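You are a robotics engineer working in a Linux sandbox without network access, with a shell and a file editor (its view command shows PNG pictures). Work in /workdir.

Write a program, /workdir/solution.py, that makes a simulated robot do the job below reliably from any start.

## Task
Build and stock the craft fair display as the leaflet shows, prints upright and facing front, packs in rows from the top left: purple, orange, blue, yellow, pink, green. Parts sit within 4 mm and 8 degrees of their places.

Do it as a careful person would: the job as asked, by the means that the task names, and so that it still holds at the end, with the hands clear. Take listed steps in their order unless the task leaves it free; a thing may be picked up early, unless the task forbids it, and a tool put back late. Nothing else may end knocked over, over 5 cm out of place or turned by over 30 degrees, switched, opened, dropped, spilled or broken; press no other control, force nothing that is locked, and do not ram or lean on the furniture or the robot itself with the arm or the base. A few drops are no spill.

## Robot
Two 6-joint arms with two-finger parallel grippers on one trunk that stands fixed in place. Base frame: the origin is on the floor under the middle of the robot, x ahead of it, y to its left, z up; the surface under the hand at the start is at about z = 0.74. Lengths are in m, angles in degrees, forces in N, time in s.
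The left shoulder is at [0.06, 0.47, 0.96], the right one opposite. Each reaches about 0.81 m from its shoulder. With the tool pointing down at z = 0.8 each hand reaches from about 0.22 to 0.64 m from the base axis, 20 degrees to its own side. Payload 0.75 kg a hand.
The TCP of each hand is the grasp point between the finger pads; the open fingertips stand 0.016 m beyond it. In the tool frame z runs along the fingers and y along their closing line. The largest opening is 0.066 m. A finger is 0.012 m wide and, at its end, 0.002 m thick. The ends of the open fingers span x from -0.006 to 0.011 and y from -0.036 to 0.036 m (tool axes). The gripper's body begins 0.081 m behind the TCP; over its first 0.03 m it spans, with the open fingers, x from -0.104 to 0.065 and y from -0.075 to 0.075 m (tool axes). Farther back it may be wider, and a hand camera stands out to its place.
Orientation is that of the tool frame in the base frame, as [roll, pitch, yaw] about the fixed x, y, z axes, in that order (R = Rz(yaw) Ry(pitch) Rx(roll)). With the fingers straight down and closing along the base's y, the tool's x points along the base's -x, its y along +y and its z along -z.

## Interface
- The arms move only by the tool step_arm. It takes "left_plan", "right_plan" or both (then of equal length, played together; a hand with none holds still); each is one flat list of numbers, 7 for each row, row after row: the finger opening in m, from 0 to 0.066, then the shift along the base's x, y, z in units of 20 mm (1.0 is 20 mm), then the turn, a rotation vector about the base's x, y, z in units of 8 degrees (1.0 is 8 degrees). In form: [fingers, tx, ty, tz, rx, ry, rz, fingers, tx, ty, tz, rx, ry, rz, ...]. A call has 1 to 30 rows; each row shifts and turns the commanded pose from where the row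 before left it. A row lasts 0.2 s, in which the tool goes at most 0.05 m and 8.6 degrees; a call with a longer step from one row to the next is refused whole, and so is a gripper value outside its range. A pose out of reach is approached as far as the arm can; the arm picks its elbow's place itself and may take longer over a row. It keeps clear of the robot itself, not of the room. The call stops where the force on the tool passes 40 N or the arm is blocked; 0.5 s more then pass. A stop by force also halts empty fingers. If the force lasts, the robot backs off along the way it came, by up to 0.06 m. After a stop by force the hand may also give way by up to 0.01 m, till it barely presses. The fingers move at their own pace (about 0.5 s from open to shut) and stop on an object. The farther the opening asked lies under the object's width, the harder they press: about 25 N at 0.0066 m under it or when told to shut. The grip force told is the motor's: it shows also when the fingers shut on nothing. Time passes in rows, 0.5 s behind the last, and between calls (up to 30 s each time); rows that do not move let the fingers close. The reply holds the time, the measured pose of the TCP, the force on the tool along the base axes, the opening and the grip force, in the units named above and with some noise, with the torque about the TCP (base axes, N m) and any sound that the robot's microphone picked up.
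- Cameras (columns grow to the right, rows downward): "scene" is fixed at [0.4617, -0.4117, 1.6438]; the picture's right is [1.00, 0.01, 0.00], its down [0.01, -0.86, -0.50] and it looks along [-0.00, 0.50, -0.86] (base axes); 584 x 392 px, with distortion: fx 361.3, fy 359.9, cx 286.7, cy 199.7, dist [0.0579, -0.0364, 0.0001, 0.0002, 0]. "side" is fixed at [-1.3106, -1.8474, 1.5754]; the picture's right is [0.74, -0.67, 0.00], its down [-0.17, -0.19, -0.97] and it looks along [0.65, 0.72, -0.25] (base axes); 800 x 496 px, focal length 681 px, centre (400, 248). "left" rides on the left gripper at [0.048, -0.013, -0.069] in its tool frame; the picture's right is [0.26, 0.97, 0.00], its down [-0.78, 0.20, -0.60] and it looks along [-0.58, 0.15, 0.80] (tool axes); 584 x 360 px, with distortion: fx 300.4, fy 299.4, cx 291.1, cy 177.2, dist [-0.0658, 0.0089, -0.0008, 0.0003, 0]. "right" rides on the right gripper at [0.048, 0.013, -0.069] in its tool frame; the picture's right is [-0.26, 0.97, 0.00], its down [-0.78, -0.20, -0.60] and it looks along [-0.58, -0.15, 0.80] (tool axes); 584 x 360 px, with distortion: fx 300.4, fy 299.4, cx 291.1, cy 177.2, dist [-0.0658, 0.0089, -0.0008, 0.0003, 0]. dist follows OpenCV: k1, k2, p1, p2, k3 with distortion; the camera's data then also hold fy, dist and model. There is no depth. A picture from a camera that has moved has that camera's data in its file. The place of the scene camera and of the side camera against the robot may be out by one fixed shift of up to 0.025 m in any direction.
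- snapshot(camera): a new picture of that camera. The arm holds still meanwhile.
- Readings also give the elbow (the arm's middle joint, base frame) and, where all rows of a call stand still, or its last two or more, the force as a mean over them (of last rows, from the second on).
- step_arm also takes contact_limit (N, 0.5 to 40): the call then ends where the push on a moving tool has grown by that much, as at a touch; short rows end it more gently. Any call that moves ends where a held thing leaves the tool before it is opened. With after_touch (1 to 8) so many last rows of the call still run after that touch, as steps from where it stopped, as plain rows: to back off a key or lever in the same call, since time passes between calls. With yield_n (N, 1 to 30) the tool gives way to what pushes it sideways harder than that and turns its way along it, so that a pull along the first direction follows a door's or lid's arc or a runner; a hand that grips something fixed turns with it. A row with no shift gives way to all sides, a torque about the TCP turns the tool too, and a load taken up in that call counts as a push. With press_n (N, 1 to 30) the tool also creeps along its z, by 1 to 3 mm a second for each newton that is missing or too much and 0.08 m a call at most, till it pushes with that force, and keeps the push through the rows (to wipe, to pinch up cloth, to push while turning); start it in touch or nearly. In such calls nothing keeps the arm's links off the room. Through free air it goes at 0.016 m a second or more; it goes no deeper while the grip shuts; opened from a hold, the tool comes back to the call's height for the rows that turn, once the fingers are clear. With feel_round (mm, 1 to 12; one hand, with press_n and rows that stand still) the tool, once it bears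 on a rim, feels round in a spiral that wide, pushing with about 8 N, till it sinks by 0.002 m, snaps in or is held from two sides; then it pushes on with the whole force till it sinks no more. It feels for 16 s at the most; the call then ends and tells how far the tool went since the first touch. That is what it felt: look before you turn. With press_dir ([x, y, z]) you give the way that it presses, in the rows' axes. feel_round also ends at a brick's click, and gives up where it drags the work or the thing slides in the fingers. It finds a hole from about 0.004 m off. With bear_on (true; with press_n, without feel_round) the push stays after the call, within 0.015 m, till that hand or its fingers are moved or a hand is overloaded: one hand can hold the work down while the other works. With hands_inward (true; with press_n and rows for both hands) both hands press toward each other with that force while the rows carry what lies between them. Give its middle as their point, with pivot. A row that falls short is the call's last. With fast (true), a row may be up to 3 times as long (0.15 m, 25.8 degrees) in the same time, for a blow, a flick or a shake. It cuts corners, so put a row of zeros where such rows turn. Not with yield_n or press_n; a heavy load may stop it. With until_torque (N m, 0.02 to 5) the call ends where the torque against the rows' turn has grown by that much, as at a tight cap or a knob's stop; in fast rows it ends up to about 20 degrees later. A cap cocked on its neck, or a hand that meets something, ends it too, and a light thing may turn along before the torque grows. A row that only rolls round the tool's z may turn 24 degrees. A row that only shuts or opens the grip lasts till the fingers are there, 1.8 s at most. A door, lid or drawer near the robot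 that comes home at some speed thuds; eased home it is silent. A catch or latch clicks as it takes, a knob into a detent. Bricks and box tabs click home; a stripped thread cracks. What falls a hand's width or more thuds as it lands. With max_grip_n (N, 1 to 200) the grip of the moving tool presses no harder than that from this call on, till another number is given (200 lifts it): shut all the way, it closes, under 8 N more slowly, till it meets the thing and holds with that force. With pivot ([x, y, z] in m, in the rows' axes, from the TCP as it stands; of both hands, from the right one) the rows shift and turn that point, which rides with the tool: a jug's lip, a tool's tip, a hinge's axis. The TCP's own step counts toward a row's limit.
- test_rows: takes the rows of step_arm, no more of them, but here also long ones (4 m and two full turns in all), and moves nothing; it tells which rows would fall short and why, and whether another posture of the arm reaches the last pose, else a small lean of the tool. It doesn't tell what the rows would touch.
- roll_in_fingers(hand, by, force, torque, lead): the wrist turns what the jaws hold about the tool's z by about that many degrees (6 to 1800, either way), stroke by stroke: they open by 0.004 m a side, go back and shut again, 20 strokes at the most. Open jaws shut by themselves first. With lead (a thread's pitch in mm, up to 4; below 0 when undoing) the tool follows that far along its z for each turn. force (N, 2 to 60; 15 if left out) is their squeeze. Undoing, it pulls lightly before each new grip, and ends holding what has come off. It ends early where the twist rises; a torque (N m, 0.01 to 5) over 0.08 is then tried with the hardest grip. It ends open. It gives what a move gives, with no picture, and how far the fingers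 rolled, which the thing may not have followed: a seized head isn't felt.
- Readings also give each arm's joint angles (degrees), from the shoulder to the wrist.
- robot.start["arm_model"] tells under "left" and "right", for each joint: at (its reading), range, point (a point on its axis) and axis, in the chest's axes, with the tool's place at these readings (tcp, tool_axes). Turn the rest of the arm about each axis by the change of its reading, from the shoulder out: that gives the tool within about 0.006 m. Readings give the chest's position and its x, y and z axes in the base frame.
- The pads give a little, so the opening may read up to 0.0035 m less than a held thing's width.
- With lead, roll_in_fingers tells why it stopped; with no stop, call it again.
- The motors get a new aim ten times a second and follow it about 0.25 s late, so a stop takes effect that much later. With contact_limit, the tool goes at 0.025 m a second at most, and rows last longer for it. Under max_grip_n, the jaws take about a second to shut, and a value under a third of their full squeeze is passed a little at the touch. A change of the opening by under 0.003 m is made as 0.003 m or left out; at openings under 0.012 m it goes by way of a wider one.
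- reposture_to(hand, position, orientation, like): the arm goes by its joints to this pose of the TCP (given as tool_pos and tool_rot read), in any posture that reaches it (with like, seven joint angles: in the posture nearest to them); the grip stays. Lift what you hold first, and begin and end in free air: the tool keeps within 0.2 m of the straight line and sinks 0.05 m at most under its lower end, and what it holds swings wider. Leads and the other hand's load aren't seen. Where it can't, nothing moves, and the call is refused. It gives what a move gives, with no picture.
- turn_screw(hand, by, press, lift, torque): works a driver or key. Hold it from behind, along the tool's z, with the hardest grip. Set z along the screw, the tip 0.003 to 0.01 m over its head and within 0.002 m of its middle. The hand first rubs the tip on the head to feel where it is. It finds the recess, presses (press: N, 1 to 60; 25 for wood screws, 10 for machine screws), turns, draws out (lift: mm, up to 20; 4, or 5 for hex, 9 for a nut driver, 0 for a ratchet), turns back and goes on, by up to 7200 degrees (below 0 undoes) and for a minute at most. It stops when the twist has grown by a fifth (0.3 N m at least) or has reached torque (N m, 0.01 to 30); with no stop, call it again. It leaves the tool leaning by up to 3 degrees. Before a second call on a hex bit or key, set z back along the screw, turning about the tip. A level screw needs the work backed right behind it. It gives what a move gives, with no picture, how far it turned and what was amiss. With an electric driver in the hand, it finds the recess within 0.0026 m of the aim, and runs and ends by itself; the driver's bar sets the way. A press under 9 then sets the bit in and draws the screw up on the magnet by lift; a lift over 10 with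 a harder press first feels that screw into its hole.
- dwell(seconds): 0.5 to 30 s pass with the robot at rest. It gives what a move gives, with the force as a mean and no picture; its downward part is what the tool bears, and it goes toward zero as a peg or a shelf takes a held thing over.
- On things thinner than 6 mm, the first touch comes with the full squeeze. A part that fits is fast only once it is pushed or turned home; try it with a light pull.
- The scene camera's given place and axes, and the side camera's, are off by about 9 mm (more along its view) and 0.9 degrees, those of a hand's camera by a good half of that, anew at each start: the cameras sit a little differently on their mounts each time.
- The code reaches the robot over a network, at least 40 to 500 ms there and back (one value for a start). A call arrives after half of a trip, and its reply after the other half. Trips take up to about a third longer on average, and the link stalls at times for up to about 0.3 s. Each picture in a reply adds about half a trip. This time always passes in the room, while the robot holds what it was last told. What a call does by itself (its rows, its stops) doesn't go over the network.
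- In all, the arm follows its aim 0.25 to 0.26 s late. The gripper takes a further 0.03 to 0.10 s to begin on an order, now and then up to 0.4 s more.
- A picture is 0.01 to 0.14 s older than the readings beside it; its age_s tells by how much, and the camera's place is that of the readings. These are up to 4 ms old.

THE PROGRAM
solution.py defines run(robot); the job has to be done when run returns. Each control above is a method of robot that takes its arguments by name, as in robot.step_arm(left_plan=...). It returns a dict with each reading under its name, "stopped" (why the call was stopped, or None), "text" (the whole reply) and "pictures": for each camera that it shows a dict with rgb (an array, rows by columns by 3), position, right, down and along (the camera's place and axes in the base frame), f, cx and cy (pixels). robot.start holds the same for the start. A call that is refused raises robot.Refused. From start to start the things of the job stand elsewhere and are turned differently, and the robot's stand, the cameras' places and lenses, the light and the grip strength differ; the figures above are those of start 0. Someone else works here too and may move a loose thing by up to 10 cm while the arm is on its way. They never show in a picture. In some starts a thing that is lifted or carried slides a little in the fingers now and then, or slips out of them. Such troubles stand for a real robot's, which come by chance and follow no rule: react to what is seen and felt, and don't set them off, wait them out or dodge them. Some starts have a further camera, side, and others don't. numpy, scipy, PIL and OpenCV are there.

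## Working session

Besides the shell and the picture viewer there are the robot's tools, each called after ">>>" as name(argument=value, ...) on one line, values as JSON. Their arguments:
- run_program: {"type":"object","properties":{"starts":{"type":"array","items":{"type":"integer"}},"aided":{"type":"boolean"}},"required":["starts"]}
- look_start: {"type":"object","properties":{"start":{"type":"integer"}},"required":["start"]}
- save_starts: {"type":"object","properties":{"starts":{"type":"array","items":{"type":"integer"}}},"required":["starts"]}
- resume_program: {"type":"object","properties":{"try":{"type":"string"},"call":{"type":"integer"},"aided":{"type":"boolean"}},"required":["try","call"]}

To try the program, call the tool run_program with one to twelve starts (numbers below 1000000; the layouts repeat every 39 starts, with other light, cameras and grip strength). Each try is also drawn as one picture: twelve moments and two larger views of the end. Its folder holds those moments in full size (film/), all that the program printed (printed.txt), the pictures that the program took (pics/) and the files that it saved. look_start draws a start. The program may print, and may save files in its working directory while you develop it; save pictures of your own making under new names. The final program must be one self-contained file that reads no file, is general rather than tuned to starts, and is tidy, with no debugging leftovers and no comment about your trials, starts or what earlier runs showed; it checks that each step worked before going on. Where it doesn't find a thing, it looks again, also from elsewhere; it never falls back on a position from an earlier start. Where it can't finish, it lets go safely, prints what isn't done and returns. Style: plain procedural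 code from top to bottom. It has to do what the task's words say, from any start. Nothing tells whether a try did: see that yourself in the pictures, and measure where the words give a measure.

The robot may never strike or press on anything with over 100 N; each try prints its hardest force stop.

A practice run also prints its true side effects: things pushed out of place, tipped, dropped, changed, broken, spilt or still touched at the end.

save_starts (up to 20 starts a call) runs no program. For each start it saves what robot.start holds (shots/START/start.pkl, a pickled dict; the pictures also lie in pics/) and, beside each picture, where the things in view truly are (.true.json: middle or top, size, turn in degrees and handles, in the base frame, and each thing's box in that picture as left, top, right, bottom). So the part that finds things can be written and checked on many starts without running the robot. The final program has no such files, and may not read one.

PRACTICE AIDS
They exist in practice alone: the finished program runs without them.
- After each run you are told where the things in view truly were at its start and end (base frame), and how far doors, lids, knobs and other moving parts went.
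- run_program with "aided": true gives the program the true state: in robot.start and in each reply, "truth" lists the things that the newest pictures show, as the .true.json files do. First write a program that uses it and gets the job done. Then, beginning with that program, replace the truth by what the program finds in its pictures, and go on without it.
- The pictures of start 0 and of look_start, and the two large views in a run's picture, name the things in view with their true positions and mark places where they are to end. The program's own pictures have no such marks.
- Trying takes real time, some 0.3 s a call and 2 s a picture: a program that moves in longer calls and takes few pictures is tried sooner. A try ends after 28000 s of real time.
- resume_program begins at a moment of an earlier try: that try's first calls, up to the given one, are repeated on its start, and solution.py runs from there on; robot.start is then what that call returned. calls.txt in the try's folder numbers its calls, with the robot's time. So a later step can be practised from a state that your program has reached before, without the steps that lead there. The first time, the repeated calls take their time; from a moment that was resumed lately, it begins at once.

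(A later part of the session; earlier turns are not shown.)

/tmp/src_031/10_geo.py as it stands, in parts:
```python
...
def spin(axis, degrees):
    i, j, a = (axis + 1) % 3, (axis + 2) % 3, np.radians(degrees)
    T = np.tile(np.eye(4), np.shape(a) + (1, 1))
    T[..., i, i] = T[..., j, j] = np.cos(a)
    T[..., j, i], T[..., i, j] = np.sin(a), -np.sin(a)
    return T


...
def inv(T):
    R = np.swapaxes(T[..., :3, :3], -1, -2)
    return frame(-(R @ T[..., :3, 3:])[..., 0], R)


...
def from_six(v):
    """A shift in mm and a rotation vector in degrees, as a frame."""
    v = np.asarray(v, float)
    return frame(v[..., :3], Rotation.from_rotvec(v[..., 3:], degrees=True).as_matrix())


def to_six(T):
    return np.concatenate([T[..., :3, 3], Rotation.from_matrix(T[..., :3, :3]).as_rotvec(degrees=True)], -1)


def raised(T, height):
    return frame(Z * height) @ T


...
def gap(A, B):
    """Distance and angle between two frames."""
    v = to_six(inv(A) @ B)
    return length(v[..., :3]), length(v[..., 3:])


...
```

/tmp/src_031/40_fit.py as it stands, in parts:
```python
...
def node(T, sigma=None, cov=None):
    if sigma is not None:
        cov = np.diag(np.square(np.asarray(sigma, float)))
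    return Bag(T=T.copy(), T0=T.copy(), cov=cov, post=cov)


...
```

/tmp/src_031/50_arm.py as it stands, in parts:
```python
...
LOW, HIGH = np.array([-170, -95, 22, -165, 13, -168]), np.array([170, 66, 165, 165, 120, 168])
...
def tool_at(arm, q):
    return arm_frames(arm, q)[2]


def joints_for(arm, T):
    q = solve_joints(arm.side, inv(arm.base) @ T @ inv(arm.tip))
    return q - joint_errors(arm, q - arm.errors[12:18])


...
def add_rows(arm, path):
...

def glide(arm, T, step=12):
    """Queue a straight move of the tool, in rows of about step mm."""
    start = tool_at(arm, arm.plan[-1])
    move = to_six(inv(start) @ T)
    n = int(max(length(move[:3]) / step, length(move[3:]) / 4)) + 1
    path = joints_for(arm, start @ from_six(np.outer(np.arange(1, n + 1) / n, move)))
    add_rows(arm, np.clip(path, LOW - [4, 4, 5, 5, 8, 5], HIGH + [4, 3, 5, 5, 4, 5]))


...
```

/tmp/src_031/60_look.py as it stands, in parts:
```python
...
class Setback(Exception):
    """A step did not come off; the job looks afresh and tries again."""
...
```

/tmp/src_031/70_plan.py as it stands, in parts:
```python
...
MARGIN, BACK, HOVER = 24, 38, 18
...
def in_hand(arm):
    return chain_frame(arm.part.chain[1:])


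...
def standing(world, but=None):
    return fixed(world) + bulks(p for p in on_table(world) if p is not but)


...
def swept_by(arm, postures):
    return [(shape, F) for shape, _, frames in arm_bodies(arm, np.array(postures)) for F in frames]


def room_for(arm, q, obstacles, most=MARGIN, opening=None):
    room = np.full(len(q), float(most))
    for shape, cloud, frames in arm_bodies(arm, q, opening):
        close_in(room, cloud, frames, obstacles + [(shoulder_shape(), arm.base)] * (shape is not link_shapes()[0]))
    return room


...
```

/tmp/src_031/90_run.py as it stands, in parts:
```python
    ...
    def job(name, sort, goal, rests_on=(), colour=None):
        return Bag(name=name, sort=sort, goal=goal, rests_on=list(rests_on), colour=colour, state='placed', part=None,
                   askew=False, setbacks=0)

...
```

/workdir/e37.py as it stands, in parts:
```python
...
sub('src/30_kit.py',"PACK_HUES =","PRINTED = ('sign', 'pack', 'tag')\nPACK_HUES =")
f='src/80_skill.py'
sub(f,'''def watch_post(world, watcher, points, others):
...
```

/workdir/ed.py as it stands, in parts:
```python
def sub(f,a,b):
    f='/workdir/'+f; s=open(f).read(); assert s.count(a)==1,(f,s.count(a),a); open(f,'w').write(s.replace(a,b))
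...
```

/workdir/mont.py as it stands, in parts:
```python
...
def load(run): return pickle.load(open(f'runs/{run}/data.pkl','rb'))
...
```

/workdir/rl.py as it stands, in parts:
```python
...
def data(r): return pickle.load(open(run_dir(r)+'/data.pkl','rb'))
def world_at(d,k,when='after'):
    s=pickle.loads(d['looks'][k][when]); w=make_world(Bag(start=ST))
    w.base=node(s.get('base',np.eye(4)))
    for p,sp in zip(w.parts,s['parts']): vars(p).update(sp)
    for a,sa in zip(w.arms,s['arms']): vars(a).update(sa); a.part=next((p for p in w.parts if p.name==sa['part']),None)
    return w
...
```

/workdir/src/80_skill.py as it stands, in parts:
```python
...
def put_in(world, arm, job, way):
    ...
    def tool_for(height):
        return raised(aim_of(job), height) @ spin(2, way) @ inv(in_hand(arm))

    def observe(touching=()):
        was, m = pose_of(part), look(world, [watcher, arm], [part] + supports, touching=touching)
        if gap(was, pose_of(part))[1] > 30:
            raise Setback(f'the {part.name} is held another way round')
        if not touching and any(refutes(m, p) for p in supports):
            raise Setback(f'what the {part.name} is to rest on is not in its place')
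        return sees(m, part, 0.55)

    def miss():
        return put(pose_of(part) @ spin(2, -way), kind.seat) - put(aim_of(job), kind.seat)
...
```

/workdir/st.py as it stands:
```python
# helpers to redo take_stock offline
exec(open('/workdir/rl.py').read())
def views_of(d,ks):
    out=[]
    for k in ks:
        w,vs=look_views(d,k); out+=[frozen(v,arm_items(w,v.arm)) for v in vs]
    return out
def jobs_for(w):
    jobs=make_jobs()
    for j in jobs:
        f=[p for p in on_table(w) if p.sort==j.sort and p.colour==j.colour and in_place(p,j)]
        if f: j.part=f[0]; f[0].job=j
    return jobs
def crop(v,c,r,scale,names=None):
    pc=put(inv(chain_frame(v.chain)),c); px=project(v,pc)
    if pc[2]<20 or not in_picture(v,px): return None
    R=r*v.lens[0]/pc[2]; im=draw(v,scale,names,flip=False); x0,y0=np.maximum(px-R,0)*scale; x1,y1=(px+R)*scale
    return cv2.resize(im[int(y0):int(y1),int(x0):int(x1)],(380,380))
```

```bash
cd /workdir && grep -n "PICK_UP\|SETBACK\|STOPPED\|HAND_OVER\|PUT_IN\|SHORT" runs/033_start137/log.txt | cut -c1-200 | tail -14; n=$(grep -n STOPPED runs/033_start137/log.txt | head -1 | cut -d: -f1); sed -n "$((n-22)),$((n+14))p" runs/033_start137/log.txt | cut -c1-220; echo; grep -n "PICK_UP\|SETBACK\|STOPPED\|HAND_OVER\|PUT_IN\|SHORT" runs/033_start104/log.txt | cut -c1-200 | tail -24
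```

```text
145: 206.8 PUT_IN left lean0 sink0 w20 p[  0 -13  24] a[ 0.    0.26 -0.97] c[0.   0.97 0.26] to [-10.   0.  45.] real 431
146: 206.8   SHORT left 1.6
171: 232.4 PICK_UP shelf 2 left cost 50.6 lean28 sink0 w20 p[ 0 12 19] a[ 0.   -0.26 -0.97] c[ 0.   -0.97  0.26] real 495
172: 232.4   SHORT left 0.7
177: 244.4 SETBACK in pick_up the shelf 2 is not seen where it was
178: 244.4 SETBACK in do_job the shelf 2 is not seen where it was
212: 306.0 PICK_UP shelf 2 left cost 43.1 lean-28 sink0 w20 p[  0 -38  19] a[ 0. -0. -1.] c[ 0.  1. -0.] real 646
221: 342.2 PUT_IN left lean0 sink0 w20 p[  0 -38  24] a[ 0.  0. -1.] c[0. 1. 0.] to [28.  0. 69.] real 684
231: 360.1   STOPPED stopped in row 5 (left hand): the force on the tool passed its limit at 40 N (the readings are from after the stop); the commanded pose is now the measured one
233: 360.1 SETBACK in put_in stopped: stopped in row 5 (left hand): the force on the tool passed its limit at 40 N (the readings are from after the stop); the commanded pose is now the measured one
234: 360.1 SETBACK in do_job stopped: stopped in row 5 (left hand): the force on the tool passed its limit at 40 N (the readings are from after the stop); the commanded pose is now the measured one
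237: 360.1 HAND_OVER lean0 sink0 w20 p[  0 100  15] a[ 0.   -0.5  -0.87] c[ 0.   -0.87  0.5 ] at [ -66.   17.  143.   19.    7. -168.] real 719
247: 375.4 HAND_OVER lean0 sink0 w20 p[  0 -13  15] a[ 0.    0.26 -0.97] c[0.   0.97 0.26] at [ -39.  -87.  155.    4.  -18. -177.] real 746
257: 387.8 PUT_IN left lean0 sink0 w20 p[  0 -13  14] a[ 0.    0.26 -0.97] c[0.   0.97 0.26] to [28.  0. 69.] real 770
 306.0         shelf 2 loose [-96.4 294.6   0.1] [  0.1   0.  171.5]
 306.0         spray loose [ 128.4 -218.1   -0.6] [ 0.1  0.  45. ]
 306.0 DO_JOB top shelf real 646
 306.0 PICK_UP shelf 2 left cost 43.1 lean-28 sink0 w20 p[  0 -38  19] a[ 0. -0. -1.] c[ 0.  1. -0.] real 646
 334.6     play n151 l 16 at [-57.4 329.5  68.6] miss [ 1.9 -1.3 -1.8] dq [-0.13  0.65 -0.75  0.51  0.28 -0.61] w 65.7 F [-5.4  1.3  2.6]
 334.6   look#38 n152 0.4s known 1.00/97 l [-0.1  0.3  0.4 -0.   0.   0. ]
 334.6        shelf 2 loose 1.00/110 at [-96.6 294.7  -0.3   0.5   0.1 171.6] moved [ 0.3 -0.  -0.4  0.1 -0.5  0. ] [  0. -44. -42. -44.]
 336.7     play n153 l 3 at [-69.9 333.4  49.4] miss [-0.   0.9  0.1] dq [-0.18  0.07 -0.08  0.08  0.18 -0.47] w 31.8 F [0.9 0.5 1.6]
 338.2     play n154 l 4 at [-81.6 334.8  25.9] miss [0.9 0.4 0.3] dq [-0.09  0.12 -0.29 -0.    0.24 -0.23] w 31.8 F [0.4 0.6 2.1]
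 339.6     play n155 l 2 at [-82.8 335.1  26.2] miss [-1.2  0.3  0.2] dq [-0.03 -0.07  0.17  0.04  0.1   0.05] w 23.4 F [3.2 0.2 8.4]
 340.8     play n156 l 2 at [-84.1 335.1  31.4] miss [-1.4  0.1  1.3] dq [ 0.04 -0.03 -0.05 -0.01  0.58  0.16] w 20.1 F [ 3.2 -0.7 -1.4]
 342.2     play n157 l 3 at [-84.1 335.2  55.1] miss [ 0.   0.1 -0.3] dq [-0.04  0.16 -0.16  0.04  0.2   0.2 ] w 19.5 F [-0.1 -0.1 -4.8]
 342.2 PUT_IN left lean0 sink0 w20 p[  0 -38  24] a[ 0.  0. -1.] c[0. 1. 0.] to [28.  0. 69.] real 684
 350.9     play n159 l 35 at [ -0.2  38.1 157.1] miss [-2.7 -3.5  1.5] dq [ 0.36 -0.7   1.03  0.23 -0.94  0.37] w 19.5 F [-3.2  3.2 -0.4]
 350.9     play n159 r 17 at [-90.5 -20.7 112.1] miss [4.6 1.1 4.5] dq [-0.23 -0.03 -0.54 -0.71 -0.07  0.66] w 66.0 F [ 4.6  6.6 -3. ]
 350.9   look#39 n161 2.5s known 0.97/911 r [-0.3  0.3 -0.2  0.   0.   0. ] l [-0.6  0.3 -0.  -0.  -0.  -0. ]
 350.9        shelf 2 held 0.80/309 at [   1.6   -3.7  125.7    9.8   -0.6 -179.6] moved [-1.7 -0.3  1.4 -0.2  5.9  0.1] slip [ 0.8  0.   3.9  5.9 -0.2 -0.1] [  0. -71. -70. -71.]
 350.9        side 1 placed 0.86/71 at [-0.1 85.5  2.9  0.  -0.1  0.1] moved [ 0.   0.2 -0.   0.1 -0.2  0.2]
 350.9        side 2 placed 0.95/64 at [ -0.4 -85.    2.9  -0.1   0.1  -0.3] moved [-0.2 -0.  -0.2 -0.5  0.1 -0.1]
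 355.3     play n162 l 5 at [ 15.1  56.1 137.8] miss [ 5.9 -1.7 39.3] dq [-0.22 -3.39 -1.15 -0.02  0.89 -0.16] w 19.2 F [-17.5  13.4   9.2]
 356.9     play n163 l 4 at [ 14.   55.  130.9] miss [ 4.3 -2.6 32.7] dq [-0.16 -3.87  1.15  0.25 -0.5   0.27] w 19.2 F [-15.   13.5   9.7]
 358.6     play n164 l 4 at [ 15.2  54.6 125.9] miss [ 5.5 -2.9 27.7] dq [-0.13  0.07 -5.78  0.09  2.78  0.05] w 19.2 F [-4.8  3.7 11.8]
 360.1   STOPPED stopped in row 5 (left hand): the force on the tool passed its limit at 40 N (the readings are from after the stop); the commanded pose is now the measured one
 360.1     play n165 l 4 at [ 13.5  56.  137. ] miss [ 3.7 -1.5 38.7] dq [-0.02 -2.96 -1.84 -0.27  1.77  0.05] w 19.2 F [-5.7  3.7 -0.2]
 360.1 SETBACK in put_in stopped: stopped in row 5 (left hand): the force on the tool passed its limit at 40 N (the readings are from after the stop); the commanded pose is now the measured one
 360.1 SETBACK in do_job stopped: stopped in row 5 (left hand): the force on the tool passed its limit at 40 N (the readings are from after the stop); the commanded pose is now the measured one
 360.1 GET_CLEAR  real 719
 360.1 DO_JOB top shelf real 719
 360.1 HAND_OVER lean0 sink0 w20 p[  0 100  15] a[ 0.   -0.5  -0.87] c[ 0.   -0.87  0.5 ] at [ -66.   17.  143.   19.    7. -168.] real 719
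 366.3     play n166 l 18 at [-81.   57.4 171.4] miss [-1.2  2.6 -5.8] dq [-0.27 -0.05  1.17  0.42 -0.81 -0.46] w 19.2 F [ 6.8 -8.1 -0.7]
 366.3     play n166 r 25 at [ -55.1 -128.1  195.6] miss [ -0.6  -1.1 -11.4] dq [-0.26  0.89  0.82  1.26 -0.58 -1.89] w 66.0 F [1.9 1.6 2.9]
 366.3   look#40 n168 1.3s known 0.94/1014 r [ 0.2  0.4 -0.2  0.1  0.  -0. ] l [-0.1 -0.4  0.2 -0.1  0.1 -0. ]
 366.3        shelf 2 held 0.96/200 at [ -69.3   16.9  143.1   12.2    0.8 -169.2] moved [ 0.5  1.6  6.1  4.  -4.2  0.1] slip [1.2 0.  0.3 1.8 3.8 0.1] [  0. -90. -89. -90.]
 369.5     play n169 r 4 at [ -53.1 -104.7  184.3] miss [ 0.6 -1.3 -3.1] dq [-0.06 -0.19  1.01  0.12 -1.2  -0.39] w 31.8 F [-7.5 -5.8 -0.2]
 371.1     play n170 r 4 at [-52.1 -88.9 164.1] miss [ 0.8  0.7 -0.1] dq [-0.01  0.19 -0.28  0.03  0.02  0.22] w 31.8 F [-6.5 -4.9  0.5]
 372.5     play n171 r 2 at [-51.3 -87.4 164.4] miss [0.8 1.5 0.3] dq [ 0.04  0.36 -0.7  -0.1   0.38  0.22] w 19.2 F [-4.4 -4.2  0.6]
 373.8     play n172 l 2 at [-81.   57.5 172. ] miss [-0.9 -0.6 -0.3] dq [ 0.13 -0.29  0.55 -0.04 -0.62  0.03] w 32.1 F [ 6.8 -7.2 -0.1]

139: 225.9 PUT_IN left lean0 sink0 w20 p[  0 -12  25] a[ 0.    0.26 -0.96] c[0.   0.96 0.26] to [-10.   0.  45.] real 446
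163: 255.5 PICK_UP shelf 1 left cost 68.0 lean28 sink0 w20 p[  0 -62  19] a[ 0.   -0.5  -0.87] c[ 0.   -0.87  0.5 ] real 524
172: 276.0 HAND_OVER lean0 sink0 w20 p[ 0  0 11] a[0. 0. 1.] c[ 0. -1.  0.] at [-134.  -53.  225.  -83.   26.   79.] real 560
184: 298.9 HAND_OVER lean0 sink0 w22 p[ -3 100  11] a[ 0.26 -0.97  0.  ] c[0.97 0.26 0.  ] at [-105.   -3.  216.  -64.   53.   78.] real 607
194: 315.1 PUT_IN left lean0 sink0 w22 p[ -3 101  11] a[ 0.26 -0.97  0.  ] c[0.97 0.26 0.  ] to [28.  0. 69.] real 635
195: 315.1   SHORT left 30.4
196: 315.1 SETBACK in put_in no free way for the left arm
197: 315.1 SETBACK in do_job no free way for the left arm
200: 315.1 PUT_IN left lean0 sink0 w22 p[ -3 101  11] a[ 0.26 -0.97  0.  ] c[0.97 0.26 0.  ] to [28.  0. 69.] real 637
201: 315.1   SHORT left 34.3
202: 315.1   SHORT left 30.4
203: 315.1 SETBACK in put_in no free way for the left arm
204: 315.1 SETBACK in do_job no free way for the left arm
207: 315.1 PUT_IN left lean0 sink0 w22 p[ -3 101  11] a[ 0.26 -0.97  0.  ] c[0.97 0.26 0.  ] to [28.  0. 69.] real 640
208: 315.1   SHORT left 34.5
209: 315.1   SHORT left 30.4
210: 315.1 SETBACK in put_in no free way for the left arm
211: 315.1 SETBACK in do_job no free way for the left arm
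215: 315.1 HAND_OVER lean0 sink0 w20 p[ 0  0 15] a[ 0. -0. -1.] c[ 0.  1. -0.] at [-151.   50.  181.   49.  -25.   70.] real 643
219: 328.9 SETBACK in hand_over stopped: out of reach
221: 328.9 PUT_IN left lean0 sink0 w22 p[ -3 101  11] a[ 0.26 -0.97  0.  ] c[0.97 0.26 0.  ] to [-109.  298.  103.] real 662
269: 401.6 PICK_UP shelf 1 left cost 40.8 lean0 sink0 w22 p[ 7  0 11] a[-0.97 -0.26  0.  ] c[ 0.26 -0.97  0.  ] real 814
277: 436.4 HAND_OVER lean0 sink0 w20 p[   0 -100   11] a[ 0.    0.71 -0.71] c[0.   0.71 0.71] at [-36. -95. 216. -46. -70.  52.] real 847
287: 456.9 PUT_IN right lean0 sink0 w20 p[  0 -99  11] a[ 0.    0.71 -0.71] c[0.   0.71 0.71] to [28.  0. 69.] real 880
```

```bash
cd /workdir && cat > g11.py <<'EOF'
exec(open('st.py').read())
np.set_printoptions(precision=1,suppress=True,linewidth=200)
d=data('033_start137'); w=world_at(d,39); jobs=jobs_for(w); job=next(j for j in jobs if not j.part)
arm=w.arms[0]; print(job.name,arm.part.name,'q',arm.q,LOW,HIGH)
T=raised(job.goal,28)@spin(2,180)@inv(in_hand(arm)); print(to_six(T), joints_for(arm,T)); print(to_six(arm.node.T))
arm.plan=[arm.q]; arm.rows=[]; glide(arm,T,10); print(np.array(arm.plan)); print(tool_at(arm,np.array(arm.plan))[:,:3,3])
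print('room',room_for(arm,np.array(arm.plan),standing(w)), room_for(arm,np.array(arm.plan),swept_by(w.arms[1],[w.arms[1].q])))
for n in range(158,166):
    name,kw,rep,t=d['calls'][n]
    print(n+1,name,{k:np.reshape(v,(-1,7)).round(2).tolist() if k.endswith('plan') else v for k,v in kw.items()} if n>158 else '', rep.get('left_joint angles'), rep.get('left_tool_pos'))
EOF
OMP_NUM_THREADS=1 python g11.py; python rl.py 033_start137 '[39]' 2 1.3
```

```text
top shelf shelf 2 q [ 41.8  49.1  41.9  -0.7  85.5 131.2] [-170  -95   22 -165   13 -168] [170  66 165 165 120 168]
[  29.4   42.1  128.8  124.1 -124.2   -6.2] [ 38.4  68.   11.    3.  102.7 128.7]
[  -0.5   38.7  157.1  127.2 -127.1    1. ]
[[ 41.8  49.1  41.9  -0.7  85.5 131.2]
 [ 41.1  52.1  37.3   0.   88.  130.5]
 [ 40.4  55.6  31.7   0.8  91.2 129.9]
 [ 39.7  60.3  23.7   1.5  95.6 129.4]
 [ 39.1  67.3  17.    2.3 102.3 129.2]
 [ 38.4  68.   17.    3.  102.7 128.7]]
[[ -0.5  38.7 157.1]
 [  5.4  39.4 151.5]
 [ 11.4  40.1 145.8]
 [ 17.4  40.8 140.1]
 [  8.7  53.2 105.1]
 [  9.3  57.9  98.5]]
room [24.  24.  19.6 13.5 -1.4 -1.3] [24. 24. 24. 24. 24. 24.]
159 step_arm  [41.8, 49.1, 0.0, 41.8, -0.7, 85.5, 131.1] [0.4926, 0.0862, 0.907]
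160 snapshot {'camera': 'right'} None None
161 snapshot {'camera': 'left'} None None
162 step_arm {'left_plan': [[0.0, 0.25, 0.12, -0.28, 0.01, 0.21, -0.0], [0.0, 0.29, 0.04, -0.29, 0.02, 0.15, 0.0], [0.0, 0.29, 0.04, -0.29, 0.02, 0.15, 0.01], [0.0, -0.41, 0.61, -1.83, 0.49, 0.74, 0.02], [0.0, 0.04, 0.23, -0.34, 0.01, 0.16, 0.0], [0.0, 0.0, 0.0, 0.0, 0.0, 0.0, 0.0]]} [38.2, 64.6, 0.0, 15.7, 3.0, 103.6, 128.5] [0.5082, 0.1043, 0.8861]
163 step_arm {'left_plan': [[0.0, -0.44, 0.27, -0.11, 0.25, 0.3, 0.01], [0.0, 0.14, -0.15, -0.17, -0.08, -0.1, 0.0], [0.0, 0.08, -0.1, -0.15, -0.05, -0.06, -0.0], [0.0, 0.08, -0.1, -0.15, -0.05, -0.06, -0.0], [0.0, 0.0, 0.0, 0.0, 0.0, 0.0, 0.0]]} [38.3, 64.4, 0.0, 17.5, 3.2, 102.4, 128.9] [0.5071, 0.1032, 0.8791]
164 step_arm {'left_plan': [[0.0, -0.28, 0.3, -0.01, 0.21, 0.24, 0.04], [0.0, 0.15, -0.13, -0.08, -0.09, -0.11, -0.05], [0.0, 0.09, -0.08, -0.07, -0.05, -0.07, -0.02], [0.0, 0.09, -0.08, -0.07, -0.05, -0.07, -0.02], [0.0, 0.0, 0.0, 0.0, 0.0, 0.0, 0.0]]} [38.3, 67.4, 0.0, 12.5, 3.1, 104.7, 128.7] [0.5083, 0.1027, 0.8741]
165 step_arm {'left_plan': [[0.0, -0.45, 0.39, -0.52, 0.29, 0.36, 0.0], [0.0, 0.09, -0.09, -0.01, -0.06, -0.07, -0.0], [0.0, 0.09, -0.09, -0.01, -0.06, -0.07, -0.0], [0.0, 0.09, -0.09, -0.01, -0.06, -0.07, -0.0], [0.0, 0.0, 0.0, 0.0, 0.0, 0.0, 0.0]]} [38.4, 64.1, 0.0, 17.0, 2.7, 103.3, 128.6] [0.5065, 0.1042, 0.8852]
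166 step_arm {'left_plan': [[0.0, 0.0, 0.0, 0.0, 0.0, 0.0, 0.0], [0.0, 0.0, 0.0, 0.0, 0.0, 0.0, 0.0], [0.0, 0.0, 0.0, 0.0, 0.0, 0.0, 0.0], [0.0, 0.0, 0.0, 0.0, 0.0, 0.0, 0.0], [0.0, 0.0, 0.0, 0.0, 0.0, 0.0, 0.0], [0.0, 0.0, 0.0, 0.0, 0.0, 0.0, 0.0], [0.0, 0.0, 0.0, 0.0, 0.0, 0.0, 0.0], [0.0, 0.0, 0.0, 0.0, 0.0, 0.0, 0.0], [0.0, 0.0, 0.0, 0.0, 0.0, 0.0, 0.0], [0.0, 0.0, 0.0, 0.0, 0.0, 0.0, 0.0], [0.0, -0.19, -0.26, 0.61, -0.01, -0.21, 0.15], [0.0, -0.48, -0.3, 0.4, 0.08, -0.24, 0.26], [0.0, -0.59, -0.17, 0.35, 0.06, -0.25, 0.23], [0.0, -0.69, -0.05, 0.3, 0.04, -0.26, 0.2], [0.0, -0.78, 0.08, 0.24, 0.02, -0.26, 0.17], [0.0, -0.86, 0.2, 0.17, -0.0, -0.25, 0.14], [0.0, -0.92, 0.32, 0.1, -0.03, -0.25, 0.11], [0.0, -0.29, 0.12, 0.02, -0.01, -0.07, 0.03], [0.0, 0.0, 0.0, 0.0, 0.0, 0.0, 0.0], [0.0, 0.0, 0.0, 0.0, 0.0, 0.0, 0.0], [0.0, 0.0, 0.0, 0.0, 0.0, 0.0, 0.0], [0.0, 0.0, 0.0, 0.0, 0.0, 0.0, 0.0], [0.0, 0.0, 0.0, 0.0, 0.0, 0.0, 0.0], [0.0, 0.0, 0.0, 0.0, 0.0, 0.0, 0.0], [0.0, 0.0, 0.0, 0.0, 0.0, 0.0, 0.0], [0.0, 0.0, 0.0, 0.0, 0.0, 0.0, 0.0]], 'right_plan': [[0.07, 0.1, 0.14, 1.01, 0.12, -0.05, -0.04], [0.07, -0.03, -0.08, 1.26, -0.0, 0.0, -0.0], [0.07, -0.02, -0.03, 0.38, 0.0, 0.0, 0.0], [0.07, 0.3, -0.52, 0.67, 0.03, -0.06, -0.07], [0.07, 0.44, -0.72, 1.81, 0.21, -0.22, -0.07], [0.07, 0.36, -0.82, 1.78, 0.2, -0.23, -0.07], [0.07, 0.28, -0.92, 1.74, 0.19, -0.24, -0.08], [0.07, 0.18, -1.02, 1.69, 0.19, -0.25, -0.08], [0.07, 0.09, -1.1, 1.64, 0.18, -0.26, -0.09], [0.07, 0.01, -0.35, 0.48, 0.05, -0.08, -0.03], [0.07, 0.19, 0.17, -1.26, 0.05, 0.5, -0.21], [0.07, 0.05, -0.06, -0.89, 0.38, 0.72, -0.39], [0.07, 0.03, -0.06, -0.84, 0.37, 0.71, -0.41], [0.07, 0.0, -0.05, -0.79, 0.37, 0.7, -0.43], [0.07, -0.01, -0.05, -0.74, 0.36, 0.7, -0.45], [0.07, -0.02, -0.04, -0.69, 0.35, 0.69,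 -0.46], [0.07, -0.03, -0.03, -0.64, 0.34, 0.69, -0.48], [0.07, -0.03, -0.03, -0.59, 0.34, 0.68, -0.49], [0.07, -0.03, -0.02, -0.54, 0.33, 0.68, -0.5], [0.07, -0.02, -0.01, -0.49, 0.33, 0.67, -0.51], [0.07, -0.01, -0.01, -0.44, 0.32, 0.67, -0.51], [0.07, 0.01, -0.0, -0.4, 0.32, 0.67, -0.52], [0.07, 0.04, -0.0, -0.35, 0.32, 0.67, -0.52], [0.07, 0.02, -0.0, -0.1, 0.09, 0.2, -0.16], [0.07, 0.0, 0.0, 0.0, 0.0, 0.0, 0.0], [0.07, 0.0, 0.0, 0.0, 0.0, 0.0, 0.0]]} [49.4, 30.5, 0.0, 73.0, -8.7, 73.5, 151.2] [0.4113, 0.1042, 0.9216]
```

View /workdir/v/m.png

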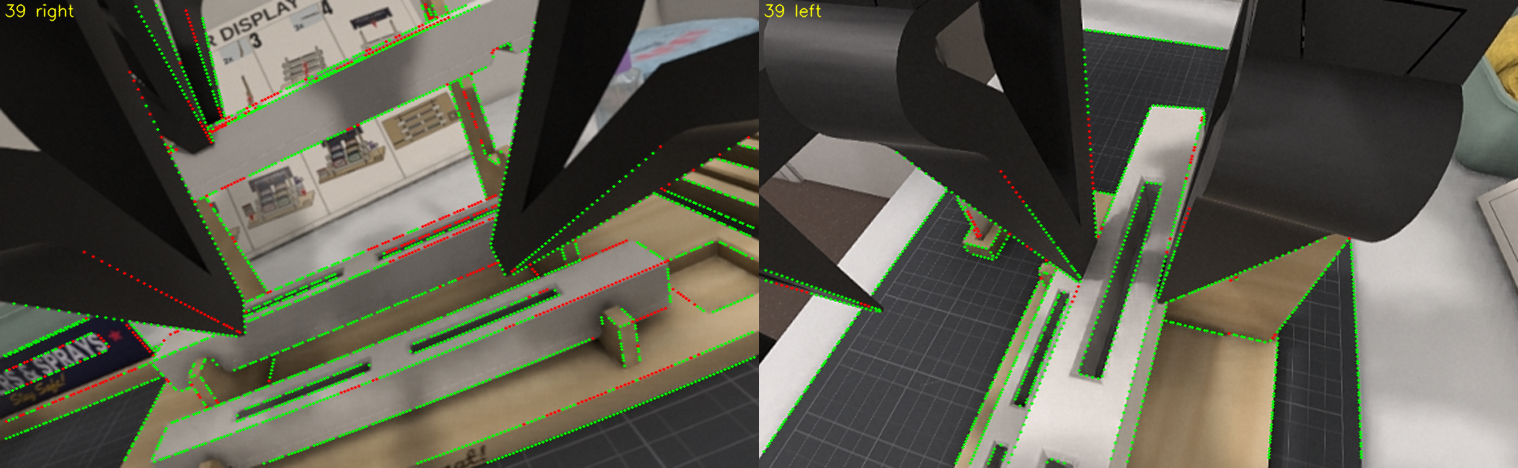

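```bash
cd /workdir && sed -n 1,150p src/50_arm.py
```

```text
# ---------------------------------------------------------------- the arms: kinematics and their errors
# q is always as the motors read it. The pictures tell where the shoulder stands on the board,
# and how the true joints and the true tool differ from the readings.

SHOULDER, ELBOW, FOREARM, WRIST_TO_TCP = np.array([60, -470, 960]), np.array([59.5, 0, 300]), 300, 199.8
JOINTS = [(2, 0 * Z), (1, 0 * Z), (1, ELBOW), (2, FOREARM * Z), (1, 0 * Z), (2, 0 * Z)]
LOW, HIGH = np.array([-170, -95, 22, -165, 13, -168]), np.array([170, 66, 165, 165, 120, 168])
MOUNTS = {'left': [47.82, -12.71, -69.54, -31.16, -23.97, 72.44], 'right': [47.92, 12.8, -69.62, -25.68, -33.36, 100.79]}
ERROR_SIZES = np.r_[18, 18, 5, 0.15, 0.15, 1.5, spread(1.2, 0.25), 1.5, 1, 1, 3, 2.5, 3, 0.01, 0.3, 0.3, 1, 1, 0.01]
UNMODELLED = np.diag(np.square(spread(0.35, 0.08)))


def links(side, q):
    """The frames of the six joints and of the tool, from the shoulder."""
    frames = [np.eye(4)]
    for j, (axis, step) in enumerate(JOINTS):
        frames.append(frames[-1] @ frame(step) @ spin(axis, q[..., j] * (side if axis == 2 else 1)))
    return frames[1:] + [frames[-1] @ frame(WRIST_TO_TCP * Z)]


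def solve_joints(side, T):
    """Joints that bring the tool to T, from the shoulder; beyond its reach the arm is stretched."""
    wrist = T[..., :3, 3] - WRIST_TO_TCP * T[..., :3, 2]
    upper, crook = length(ELBOW), np.arctan2(ELBOW[0], ELBOW[2])
    bend = np.arccos(np.clip((length(wrist) ** 2 - upper ** 2 - FOREARM ** 2) / (2 * upper * FOREARM), -1, 1))
    lift = (np.arctan2(length(wrist[..., :2]), wrist[..., 2]) - crook
            - np.arctan2(FOREARM * np.sin(bend), upper + FOREARM * np.cos(bend)))
    q1, q2, q3 = np.degrees([np.arctan2(wrist[..., 1], wrist[..., 0]), lift, bend + crook])
    M = spin(1, -q2 - q3) @ spin(2, -q1) @ T
    q4, q5, q6 = np.degrees([np.arctan2(M[..., 1, 2], M[..., 0, 2]), np.arccos(np.clip(M[..., 2, 2], -1, 1)),
                             np.arctan2(M[..., 2, 1], -M[..., 2, 0])])
    return np.stack([side * q1, q2, q3, side * q4, q5, side * q6], -1)


def leverage(side, q):
    """The lever of the hand's weight about each joint, in half metres."""
    frames = links(side, q)
    weight = put(frames[-1], -100 * Z)
    return np.stack([np.cross(F[..., :3, axis], F[..., :3, 3] - weight)[..., 2] * (side if axis == 2 else 1)
                     for F, (axis, _) in zip(frames, JOINTS)], -1) / 500


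def error_model(arm, errors):
    """The errors are those of the shoulder's place, of the tool, of the joints' zeros, and the joints' sag."""
    return dict(side=arm.side, errors=errors, base=arm.first_base @ from_six(errors[:6]), tip=from_six(errors[6:12]),
                rest=np.zeros(6))


def joint_errors(arm, q):
    return arm.errors[12:18] + arm.errors[18:] * leverage(arm.side, q) + arm.rest


def arm_frames(arm, q):
    """Where the upper arm, the forearm and the tool truly are on the board."""
    frames = links(arm.side, q + joint_errors(arm, q))
    return arm.base @ frames[1], arm.base @ frames[2], arm.base @ frames[-1] @ arm.tip


def tool_at(arm, q):
    return arm_frames(arm, q)[2]


def joints_for(arm, T):
    q = solve_joints(arm.side, inv(arm.base) @ T @ inv(arm.tip))
    return q - joint_errors(arm, q - arm.errors[12:18])


def take_pose(arm, T):
    """Take in a reading of the tool's pose in the robot's frame."""
    q = solve_joints(arm.side, inv(arm.shoulder) @ T)
    arm.q, arm.rest = q, arm.rest * np.exp(-length(q - arm.q) / 40)
    arm.node.T = tool_at(arm, q)


def place_arm(arm, base):
    """Begin to learn the arm's errors afresh, from a rough place of its shoulder."""
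    arm.first_base, arm.fixes, arm.cov = base, [], np.diag(ERROR_SIZES ** 2)
    vars(arm).update(error_model(arm, np.zeros(24)))
    arm.node.T = tool_at(arm, arm.q)


def doubt_tool(arm):
    tools = np.array([tool_at(Bag(**error_model(arm, arm.errors + step)), arm.q) for step in 0.01 * np.eye(25, 24)])
    J = to_six(inv(tools[24]) @ tools[:24]).T * 100
    arm.node.T0, arm.node.cov = arm.node.T, J @ arm.cov @ J.T + UNMODELLED


def learn_errors(arm):
    """Keep what a fit has found out about the tool's pose, and fit the arm's errors to all such findings."""
    n, prior = arm.node, np.linalg.inv(arm.node.cov)
    found = np.linalg.inv(np.linalg.inv(n.post) - 0.999 * prior)
    arm.fixes.append((arm.q, inv(n.T), found @ prior @ to_six(inv(n.T) @ n.T0),
                      np.linalg.inv(np.linalg.cholesky(found + UNMODELLED))))
    q, back, shift, weight = map(np.array, zip(*(arm.fixes[:8] + arm.fixes[8:][-60:])))

    def misfit(errors):
        miss = np.einsum('kij,kj->ki', weight, to_six(back @ tool_at(Bag(**error_model(arm, errors)), q)) + shift)
        return np.r_[(miss / (1 + length(miss)[:, None] ** 2 / 25) ** 0.25).ravel(), errors / ERROR_SIZES]

    result = least_squares(misfit, arm.errors, x_scale=ERROR_SIZES, ftol=1e-2, max_nfev=20)
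    vars(arm).update(error_model(arm, result.x), cov=np.linalg.inv(result.jac.T @ result.jac))
    arm.rest = joints_for(arm, n.T) - arm.q


def read_tool(reply, name):
    R = Rotation.from_euler('xyz', reply[name + '_tool_rot'], degrees=True).as_matrix()
    return frame(np.array(reply[name + '_tool_pos']) * 1000, R)


def nearest_turn(columns):
    U, _, V = np.linalg.svd(np.column_stack(columns))
    return U @ V


def read_camera(picture):
    return frame(np.array(picture['position']) * 1000, nearest_turn([picture[k] for k in ('right', 'down', 'along')]))


def make_arm(start, name, side):
    shoulder, model = frame(SHOULDER * [1, side, 1]), start['arm_model'][name]
    tool = frame(np.array(model['tcp']) * 1000 + SHOULDER[2] * Z, nearest_turn(model['tool_axes']))
    q = solve_joints(side, inv(shoulder) @ tool)
    arm = Bag(name=name, side=side, shoulder=shoulder, node=node(tool), q=q, plan=[q], rows=[], part=None, grip_width=None,
              aim=tool, aim_known=False, bias=np.zeros(6), biases=[np.zeros(6)], heading=np.zeros(6), opening=WIDE_OPEN,
              width=start[name + '_width'] * 1000, reading=tool, stated_mounts=[],
              mount=node(from_six(MOUNTS[name]), [3.5, 3.5, 7, 0.4, 0.4, 0.4]))
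    place_arm(arm, shoulder)
    return arm


# ---------------------------------------------------------------- moving
# Rows are queued for each arm and then played together. A joint stays short of its aim by a slack that
# depends on the way it last went, by a droop under the hand's weight, and by a bias that is learned
# from each stop in free air.

SLACK, LOADED_SLACK = np.array([0.13, 0.2, 0.35, 0.12, 0.22, 0.15]), np.array([0, 0.65, 0, 0, 0, 0])
DROOP = np.array([0, -1.25, -0.55, -0.5, -0.6, 0])


def aim_for(arm, q):
    lever = leverage(arm.side, q)
    lead = arm.bias + DROOP * lever + (SLACK + LOADED_SLACK * np.abs(lever)) * arm.heading
    return arm.shoulder @ links(arm.side, q + lead)[-1]


def add_rows(arm, path):
    for k, q in enumerate(path):
        ahead = path[min(k + 1, len(path) - 1)] - arm.plan[-1]
        arm.heading = np.where(np.abs(ahead) > 0.2 * SLACK + 0.1 * LOADED_SLACK, np.sign(ahead), arm.heading)
```

```bash
cd /workdir && cat > g12.py <<'EOF'
exec(open('st.py').read())
np.set_printoptions(precision=1,suppress=True,linewidth=200)
for r in sorted(glob.glob('runs/03[01]_*')):
    d=pickle.load(open(r+'/data.pkl','rb'))
    Q=np.array([[rep[a+'_joint angles'] for a in('left','right')] for n,kw,rep,t in d['calls'] if n=='step_arm']).reshape(-1,7)[:,[0,1,3,4,5,6]]
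    print(r[5:],(Q.min(0)-LOW).round(0),(HIGH-Q.max(0)).round(0))
EOF
OMP_NUM_THREADS=1 python g12.py; sed -n 150,165p src/50_arm.py
```

```text
030_start112 [152.  65.  12.   8.  14.  66.] [98.  3. 24. 81. 15. 17.]
030_start117 [145.  69.  21.  47.  10.  67.] [94.  5. 24. 14.  4. 18.]
030_start124 [141.  53.  16.  15.   8.  63.] [94.  6. 20. 44.  4. 22.]
030_start125 [144.  73.  20.  29.  11.  48.] [94.  8. 24. 76.  0. 17.]
030_start126 [150.  74.  19.  20.  16.  30.] [86.  4. 21. 36.  0.  4.]
030_start127 [139.  80.  25.  41.  17.  19.] [78.  5. 23. 11. 13. 29.]
030_start128 [150.  66.  19.  18.  14.  48.] [88.  9. 14. 48.  4. 15.]
030_start129 [153.  68.  16.  43.  11.  37.] [78.  6. 18.  7.  0. 17.]
030_start130 [150.  66.  12.  21.  12.  41.] [96.  7. 18. 77.  0. 20.]
030_start131 [149.  79.  18.  44.  13.   6.] [90.  6. 33. 70.  9. 17.]
030_start132 [154.  68.   1.  17.  10.  25.] [91.  2. 26. 72.  2.  5.]
030_start133 [146.  66.   7.  22.   9.  43.] [87. -0. 17. 56.  5. -1.]
031_start134 [153.  77.   8.  19.  16.  25.] [93.  2. 26. 28. 11. 27.]
031_start135 [146.  60.  20.  44.  17.  34.] [94.  7. 22. 76.  6. 17.]
031_start136 [146.  70.  10.  40.  16.  49.] [89.  3. 30. 50. 10. 32.]
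031_start137 [150.  57.   6.  20.  10.  37.] [90.  3. 17.  3.  0. 14.]
031_start138 [152.  76.   9.  20.  13.  26.] [94.  0. 22.  8.  6.  2.]
031_start139 [148.  66.  17.  20.  16.  50.] [91.  7. 18. 71. 11.  2.]
031_start140 [150.  65.  13.  21.  14.  16.] [95.  4. 16. 76.  6. 19.]
031_start141 [148.  58.  16.  18.   8.  45.] [87.  5. 18. 11.  2. 11.]
031_start142 [142.  58.  25.  52.  12.  29.] [81. 10. 18.  8.  7. 20.]
031_start143 [142.  66.  -3.  20.  13.  27.] [95.  1. 26. 65.  6. 24.]
031_start144 [144.  73.  16.  20.  12.  52.] [95.  4. 20. 77.  2. 15.]
031_start145 [141.  59.  18.  34.  14.  53.] [91.  3. 20. 69. 12. 14.]
        arm.heading = np.where(np.abs(ahead) > 0.2 * SLACK + 0.1 * LOADED_SLACK, np.sign(ahead), arm.heading)
        aim = aim_for(arm, q)
        shift, swing = aim[:3, 3] - arm.aim[:3, 3], to_six(aim @ inv(arm.aim))[3:]
        n = int(max(length(shift) / 49, length(swing) / 8.5)) + 1
        arm.rows += [[arm.opening / 1000, *(shift / 20 / n), *(swing / 8 / n)]] * n
        arm.plan += [q] * n
        arm.aim = aim


def pause(arm, rows):
    arm.rows += [[arm.opening / 1000, 0, 0, 0, 0, 0, 0]] * rows
    arm.plan += arm.plan[-1:] * rows


def set_opening(arm, opening, rows=0):
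    arm.opening = opening
```

```bash
cd /workdir && python - <<'EOF'
exec(open('ed.py').read())
sub('src/50_arm.py','''def glide(arm, T, step=12):
    """Queue a straight move of the tool, in rows of about step mm."""''','''def stretch_for(arm, T):
    """The joints for T, at a pinch a little beyond the limits that plans keep to, and whether they get the tool there."""
    q = np.clip(joints_for(arm, T), LOW - [4, 4, 5, 5, 8, 5], HIGH + [4, 3, 5, 5, 4, 5])
    return q, sum(gap(tool_at(arm, q), T)) < 6


def glide(arm, T, step=12):
    """Queue a straight move of the tool, in rows of about step mm, as far as the arm reaches."""''')
sub('src/50_arm.py','''    path = joints_for(arm, start @ from_six(np.outer(np.arange(1, n + 1) / n, move)))
    add_rows(arm, np.clip(path, LOW - [4, 4, 5, 5, 8, 5], HIGH + [4, 3, 5, 5, 4, 5]))
''','''    path, reached = stretch_for(arm, start @ from_six(np.outer(np.arange(1, n + 1) / n, move)))
    add_rows(arm, path[np.logical_and.accumulate(reached)])
''')
sub('src/80_skill.py','''            raise Setback(f'what the {part.name} is to rest on is not in its place')
''','''            raise Setback(f'what the {part.name} is to rest on is not in its place')
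        if not touching and not stretch_for(arm, np.array([tool_for(0), tool_for(gates[0] + HOVER)]))[1].all():
            raise Setback(f'the {part.name} has slid too far for the arm to reach its place')
''')
EOF
grep -n -A6 "^def gap" src/10_geo.py; sed -n 1,30p src/10_geo.py
cat > g13.py <<'EOF'
exec(open('st.py').read())
np.set_printoptions(precision=1,suppress=True,linewidth=200)
d=data('033_start137'); w=world_at(d,39); jobs=jobs_for(w); job=next(j for j in jobs if not j.part)
arm=w.arms[0]
T=raised(job.goal,28)@spin(2,180)@inv(in_hand(arm)); print(stretch_for(arm,T))
arm.plan=[arm.q]; arm.rows=[]; glide(arm,T,10); print(np.array(arm.plan))
# round trip error of the inverse kinematics
rng=np.random.default_rng(0)
for r in ('033_start137','031_start143','031_start140','030_start132'):
    d=data(r); w=world_at(d,len(d['looks'])-1)
    for arm in w.arms:
        q=rng.uniform(LOW,HIGH,(20000,6)); T=tool_at(arm,q); q2,ok=stretch_for(arm,T); e=sum(gap(tool_at(arm,q2),T))
        sane=(T[:,2,3]>0)&(T[:,2,3]<400)&(T[:,0,3]>-260)&(T[:,2,2]<0.3)
        print(r,arm.name,sane.sum(),np.percentile(e[sane],[50,90,99,99.9,100]),(~ok[sane]).sum())
EOF
OMP_NUM_THREADS=1 python g13.py
```

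```text
74:def gap(A, B):
75-    """Distance and angle between two frames."""
76-    v = to_six(inv(A) @ B)
77-    return length(v[..., :3]), length(v[..., 3:])
78-
79-
80-def carry_over(T):
import itertools
from functools import lru_cache
from types import SimpleNamespace as Bag

import cv2
import numpy as np
from scipy.ndimage import gaussian_filter, map_coordinates
from scipy.optimize import least_squares, linear_sum_assignment
from scipy.spatial import ConvexHull
from scipy.spatial.transform import Rotation


# ---------------------------------------------------------------- rigid motions (mm, 4x4)

X, Y, Z = np.eye(3)


def length(v):
    return np.linalg.norm(v, axis=-1)


def unit(v):
    v = np.asarray(v, float)
    return v / (length(v)[..., None] + 1e-12)


def turn(axis, degrees):
    return Rotation.from_rotvec(np.multiply.outer(degrees, axis), degrees=True).as_matrix()


(array([ 38.4,  68. ,  17. ,   3. , 102.7, 128.7]), np.False_)
[[ 41.8  49.1  41.9  -0.7  85.5 131.2]
 [ 41.1  52.1  37.3   0.   88.  130.5]
 [ 40.4  55.6  31.7   0.8  91.2 129.9]
 [ 39.7  60.3  23.7   1.5  95.6 129.4]]
033_start137 left 1915 [  0.    0.    0.   11.  120.4] 2
033_start137 right 1836 [  0.    0.    0.   22.3 127.8] 2
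031_start143 left 1443 [0. 0. 0. 0. 0.] 0
031_start143 right 1445 [0.  0.  0.  3.5 6.6] 2
031_start140 left 1894 [  0.    0.    0.   11.8 219.1] 3
031_start140 right 1858 [  0.    0.    0.  176.3 189.9] 4
030_start132 left 1497 [0.  0.  0.  0.  4.9] 0
030_start132 right 1519 [0. 0. 0. 0. 0.] 0
```

```bash
cd /workdir && python - <<'EOF'
exec(open('ed.py').read())
sub('src/10_geo.py','import itertools\n','''"""Build and stock the craft fair display.

The scene camera finds the board. The hand cameras then fit the outlines of the kit to their pictures, which gives
the parts' poses and the arms' true places. Each part is picked up, handed over if need be, and lowered into its
slot while the other hand watches. After any setback, and at the end, the whole table is looked over again.
"""
import itertools
''')
EOF
python build.py dev
```

```text
2614 lines
```

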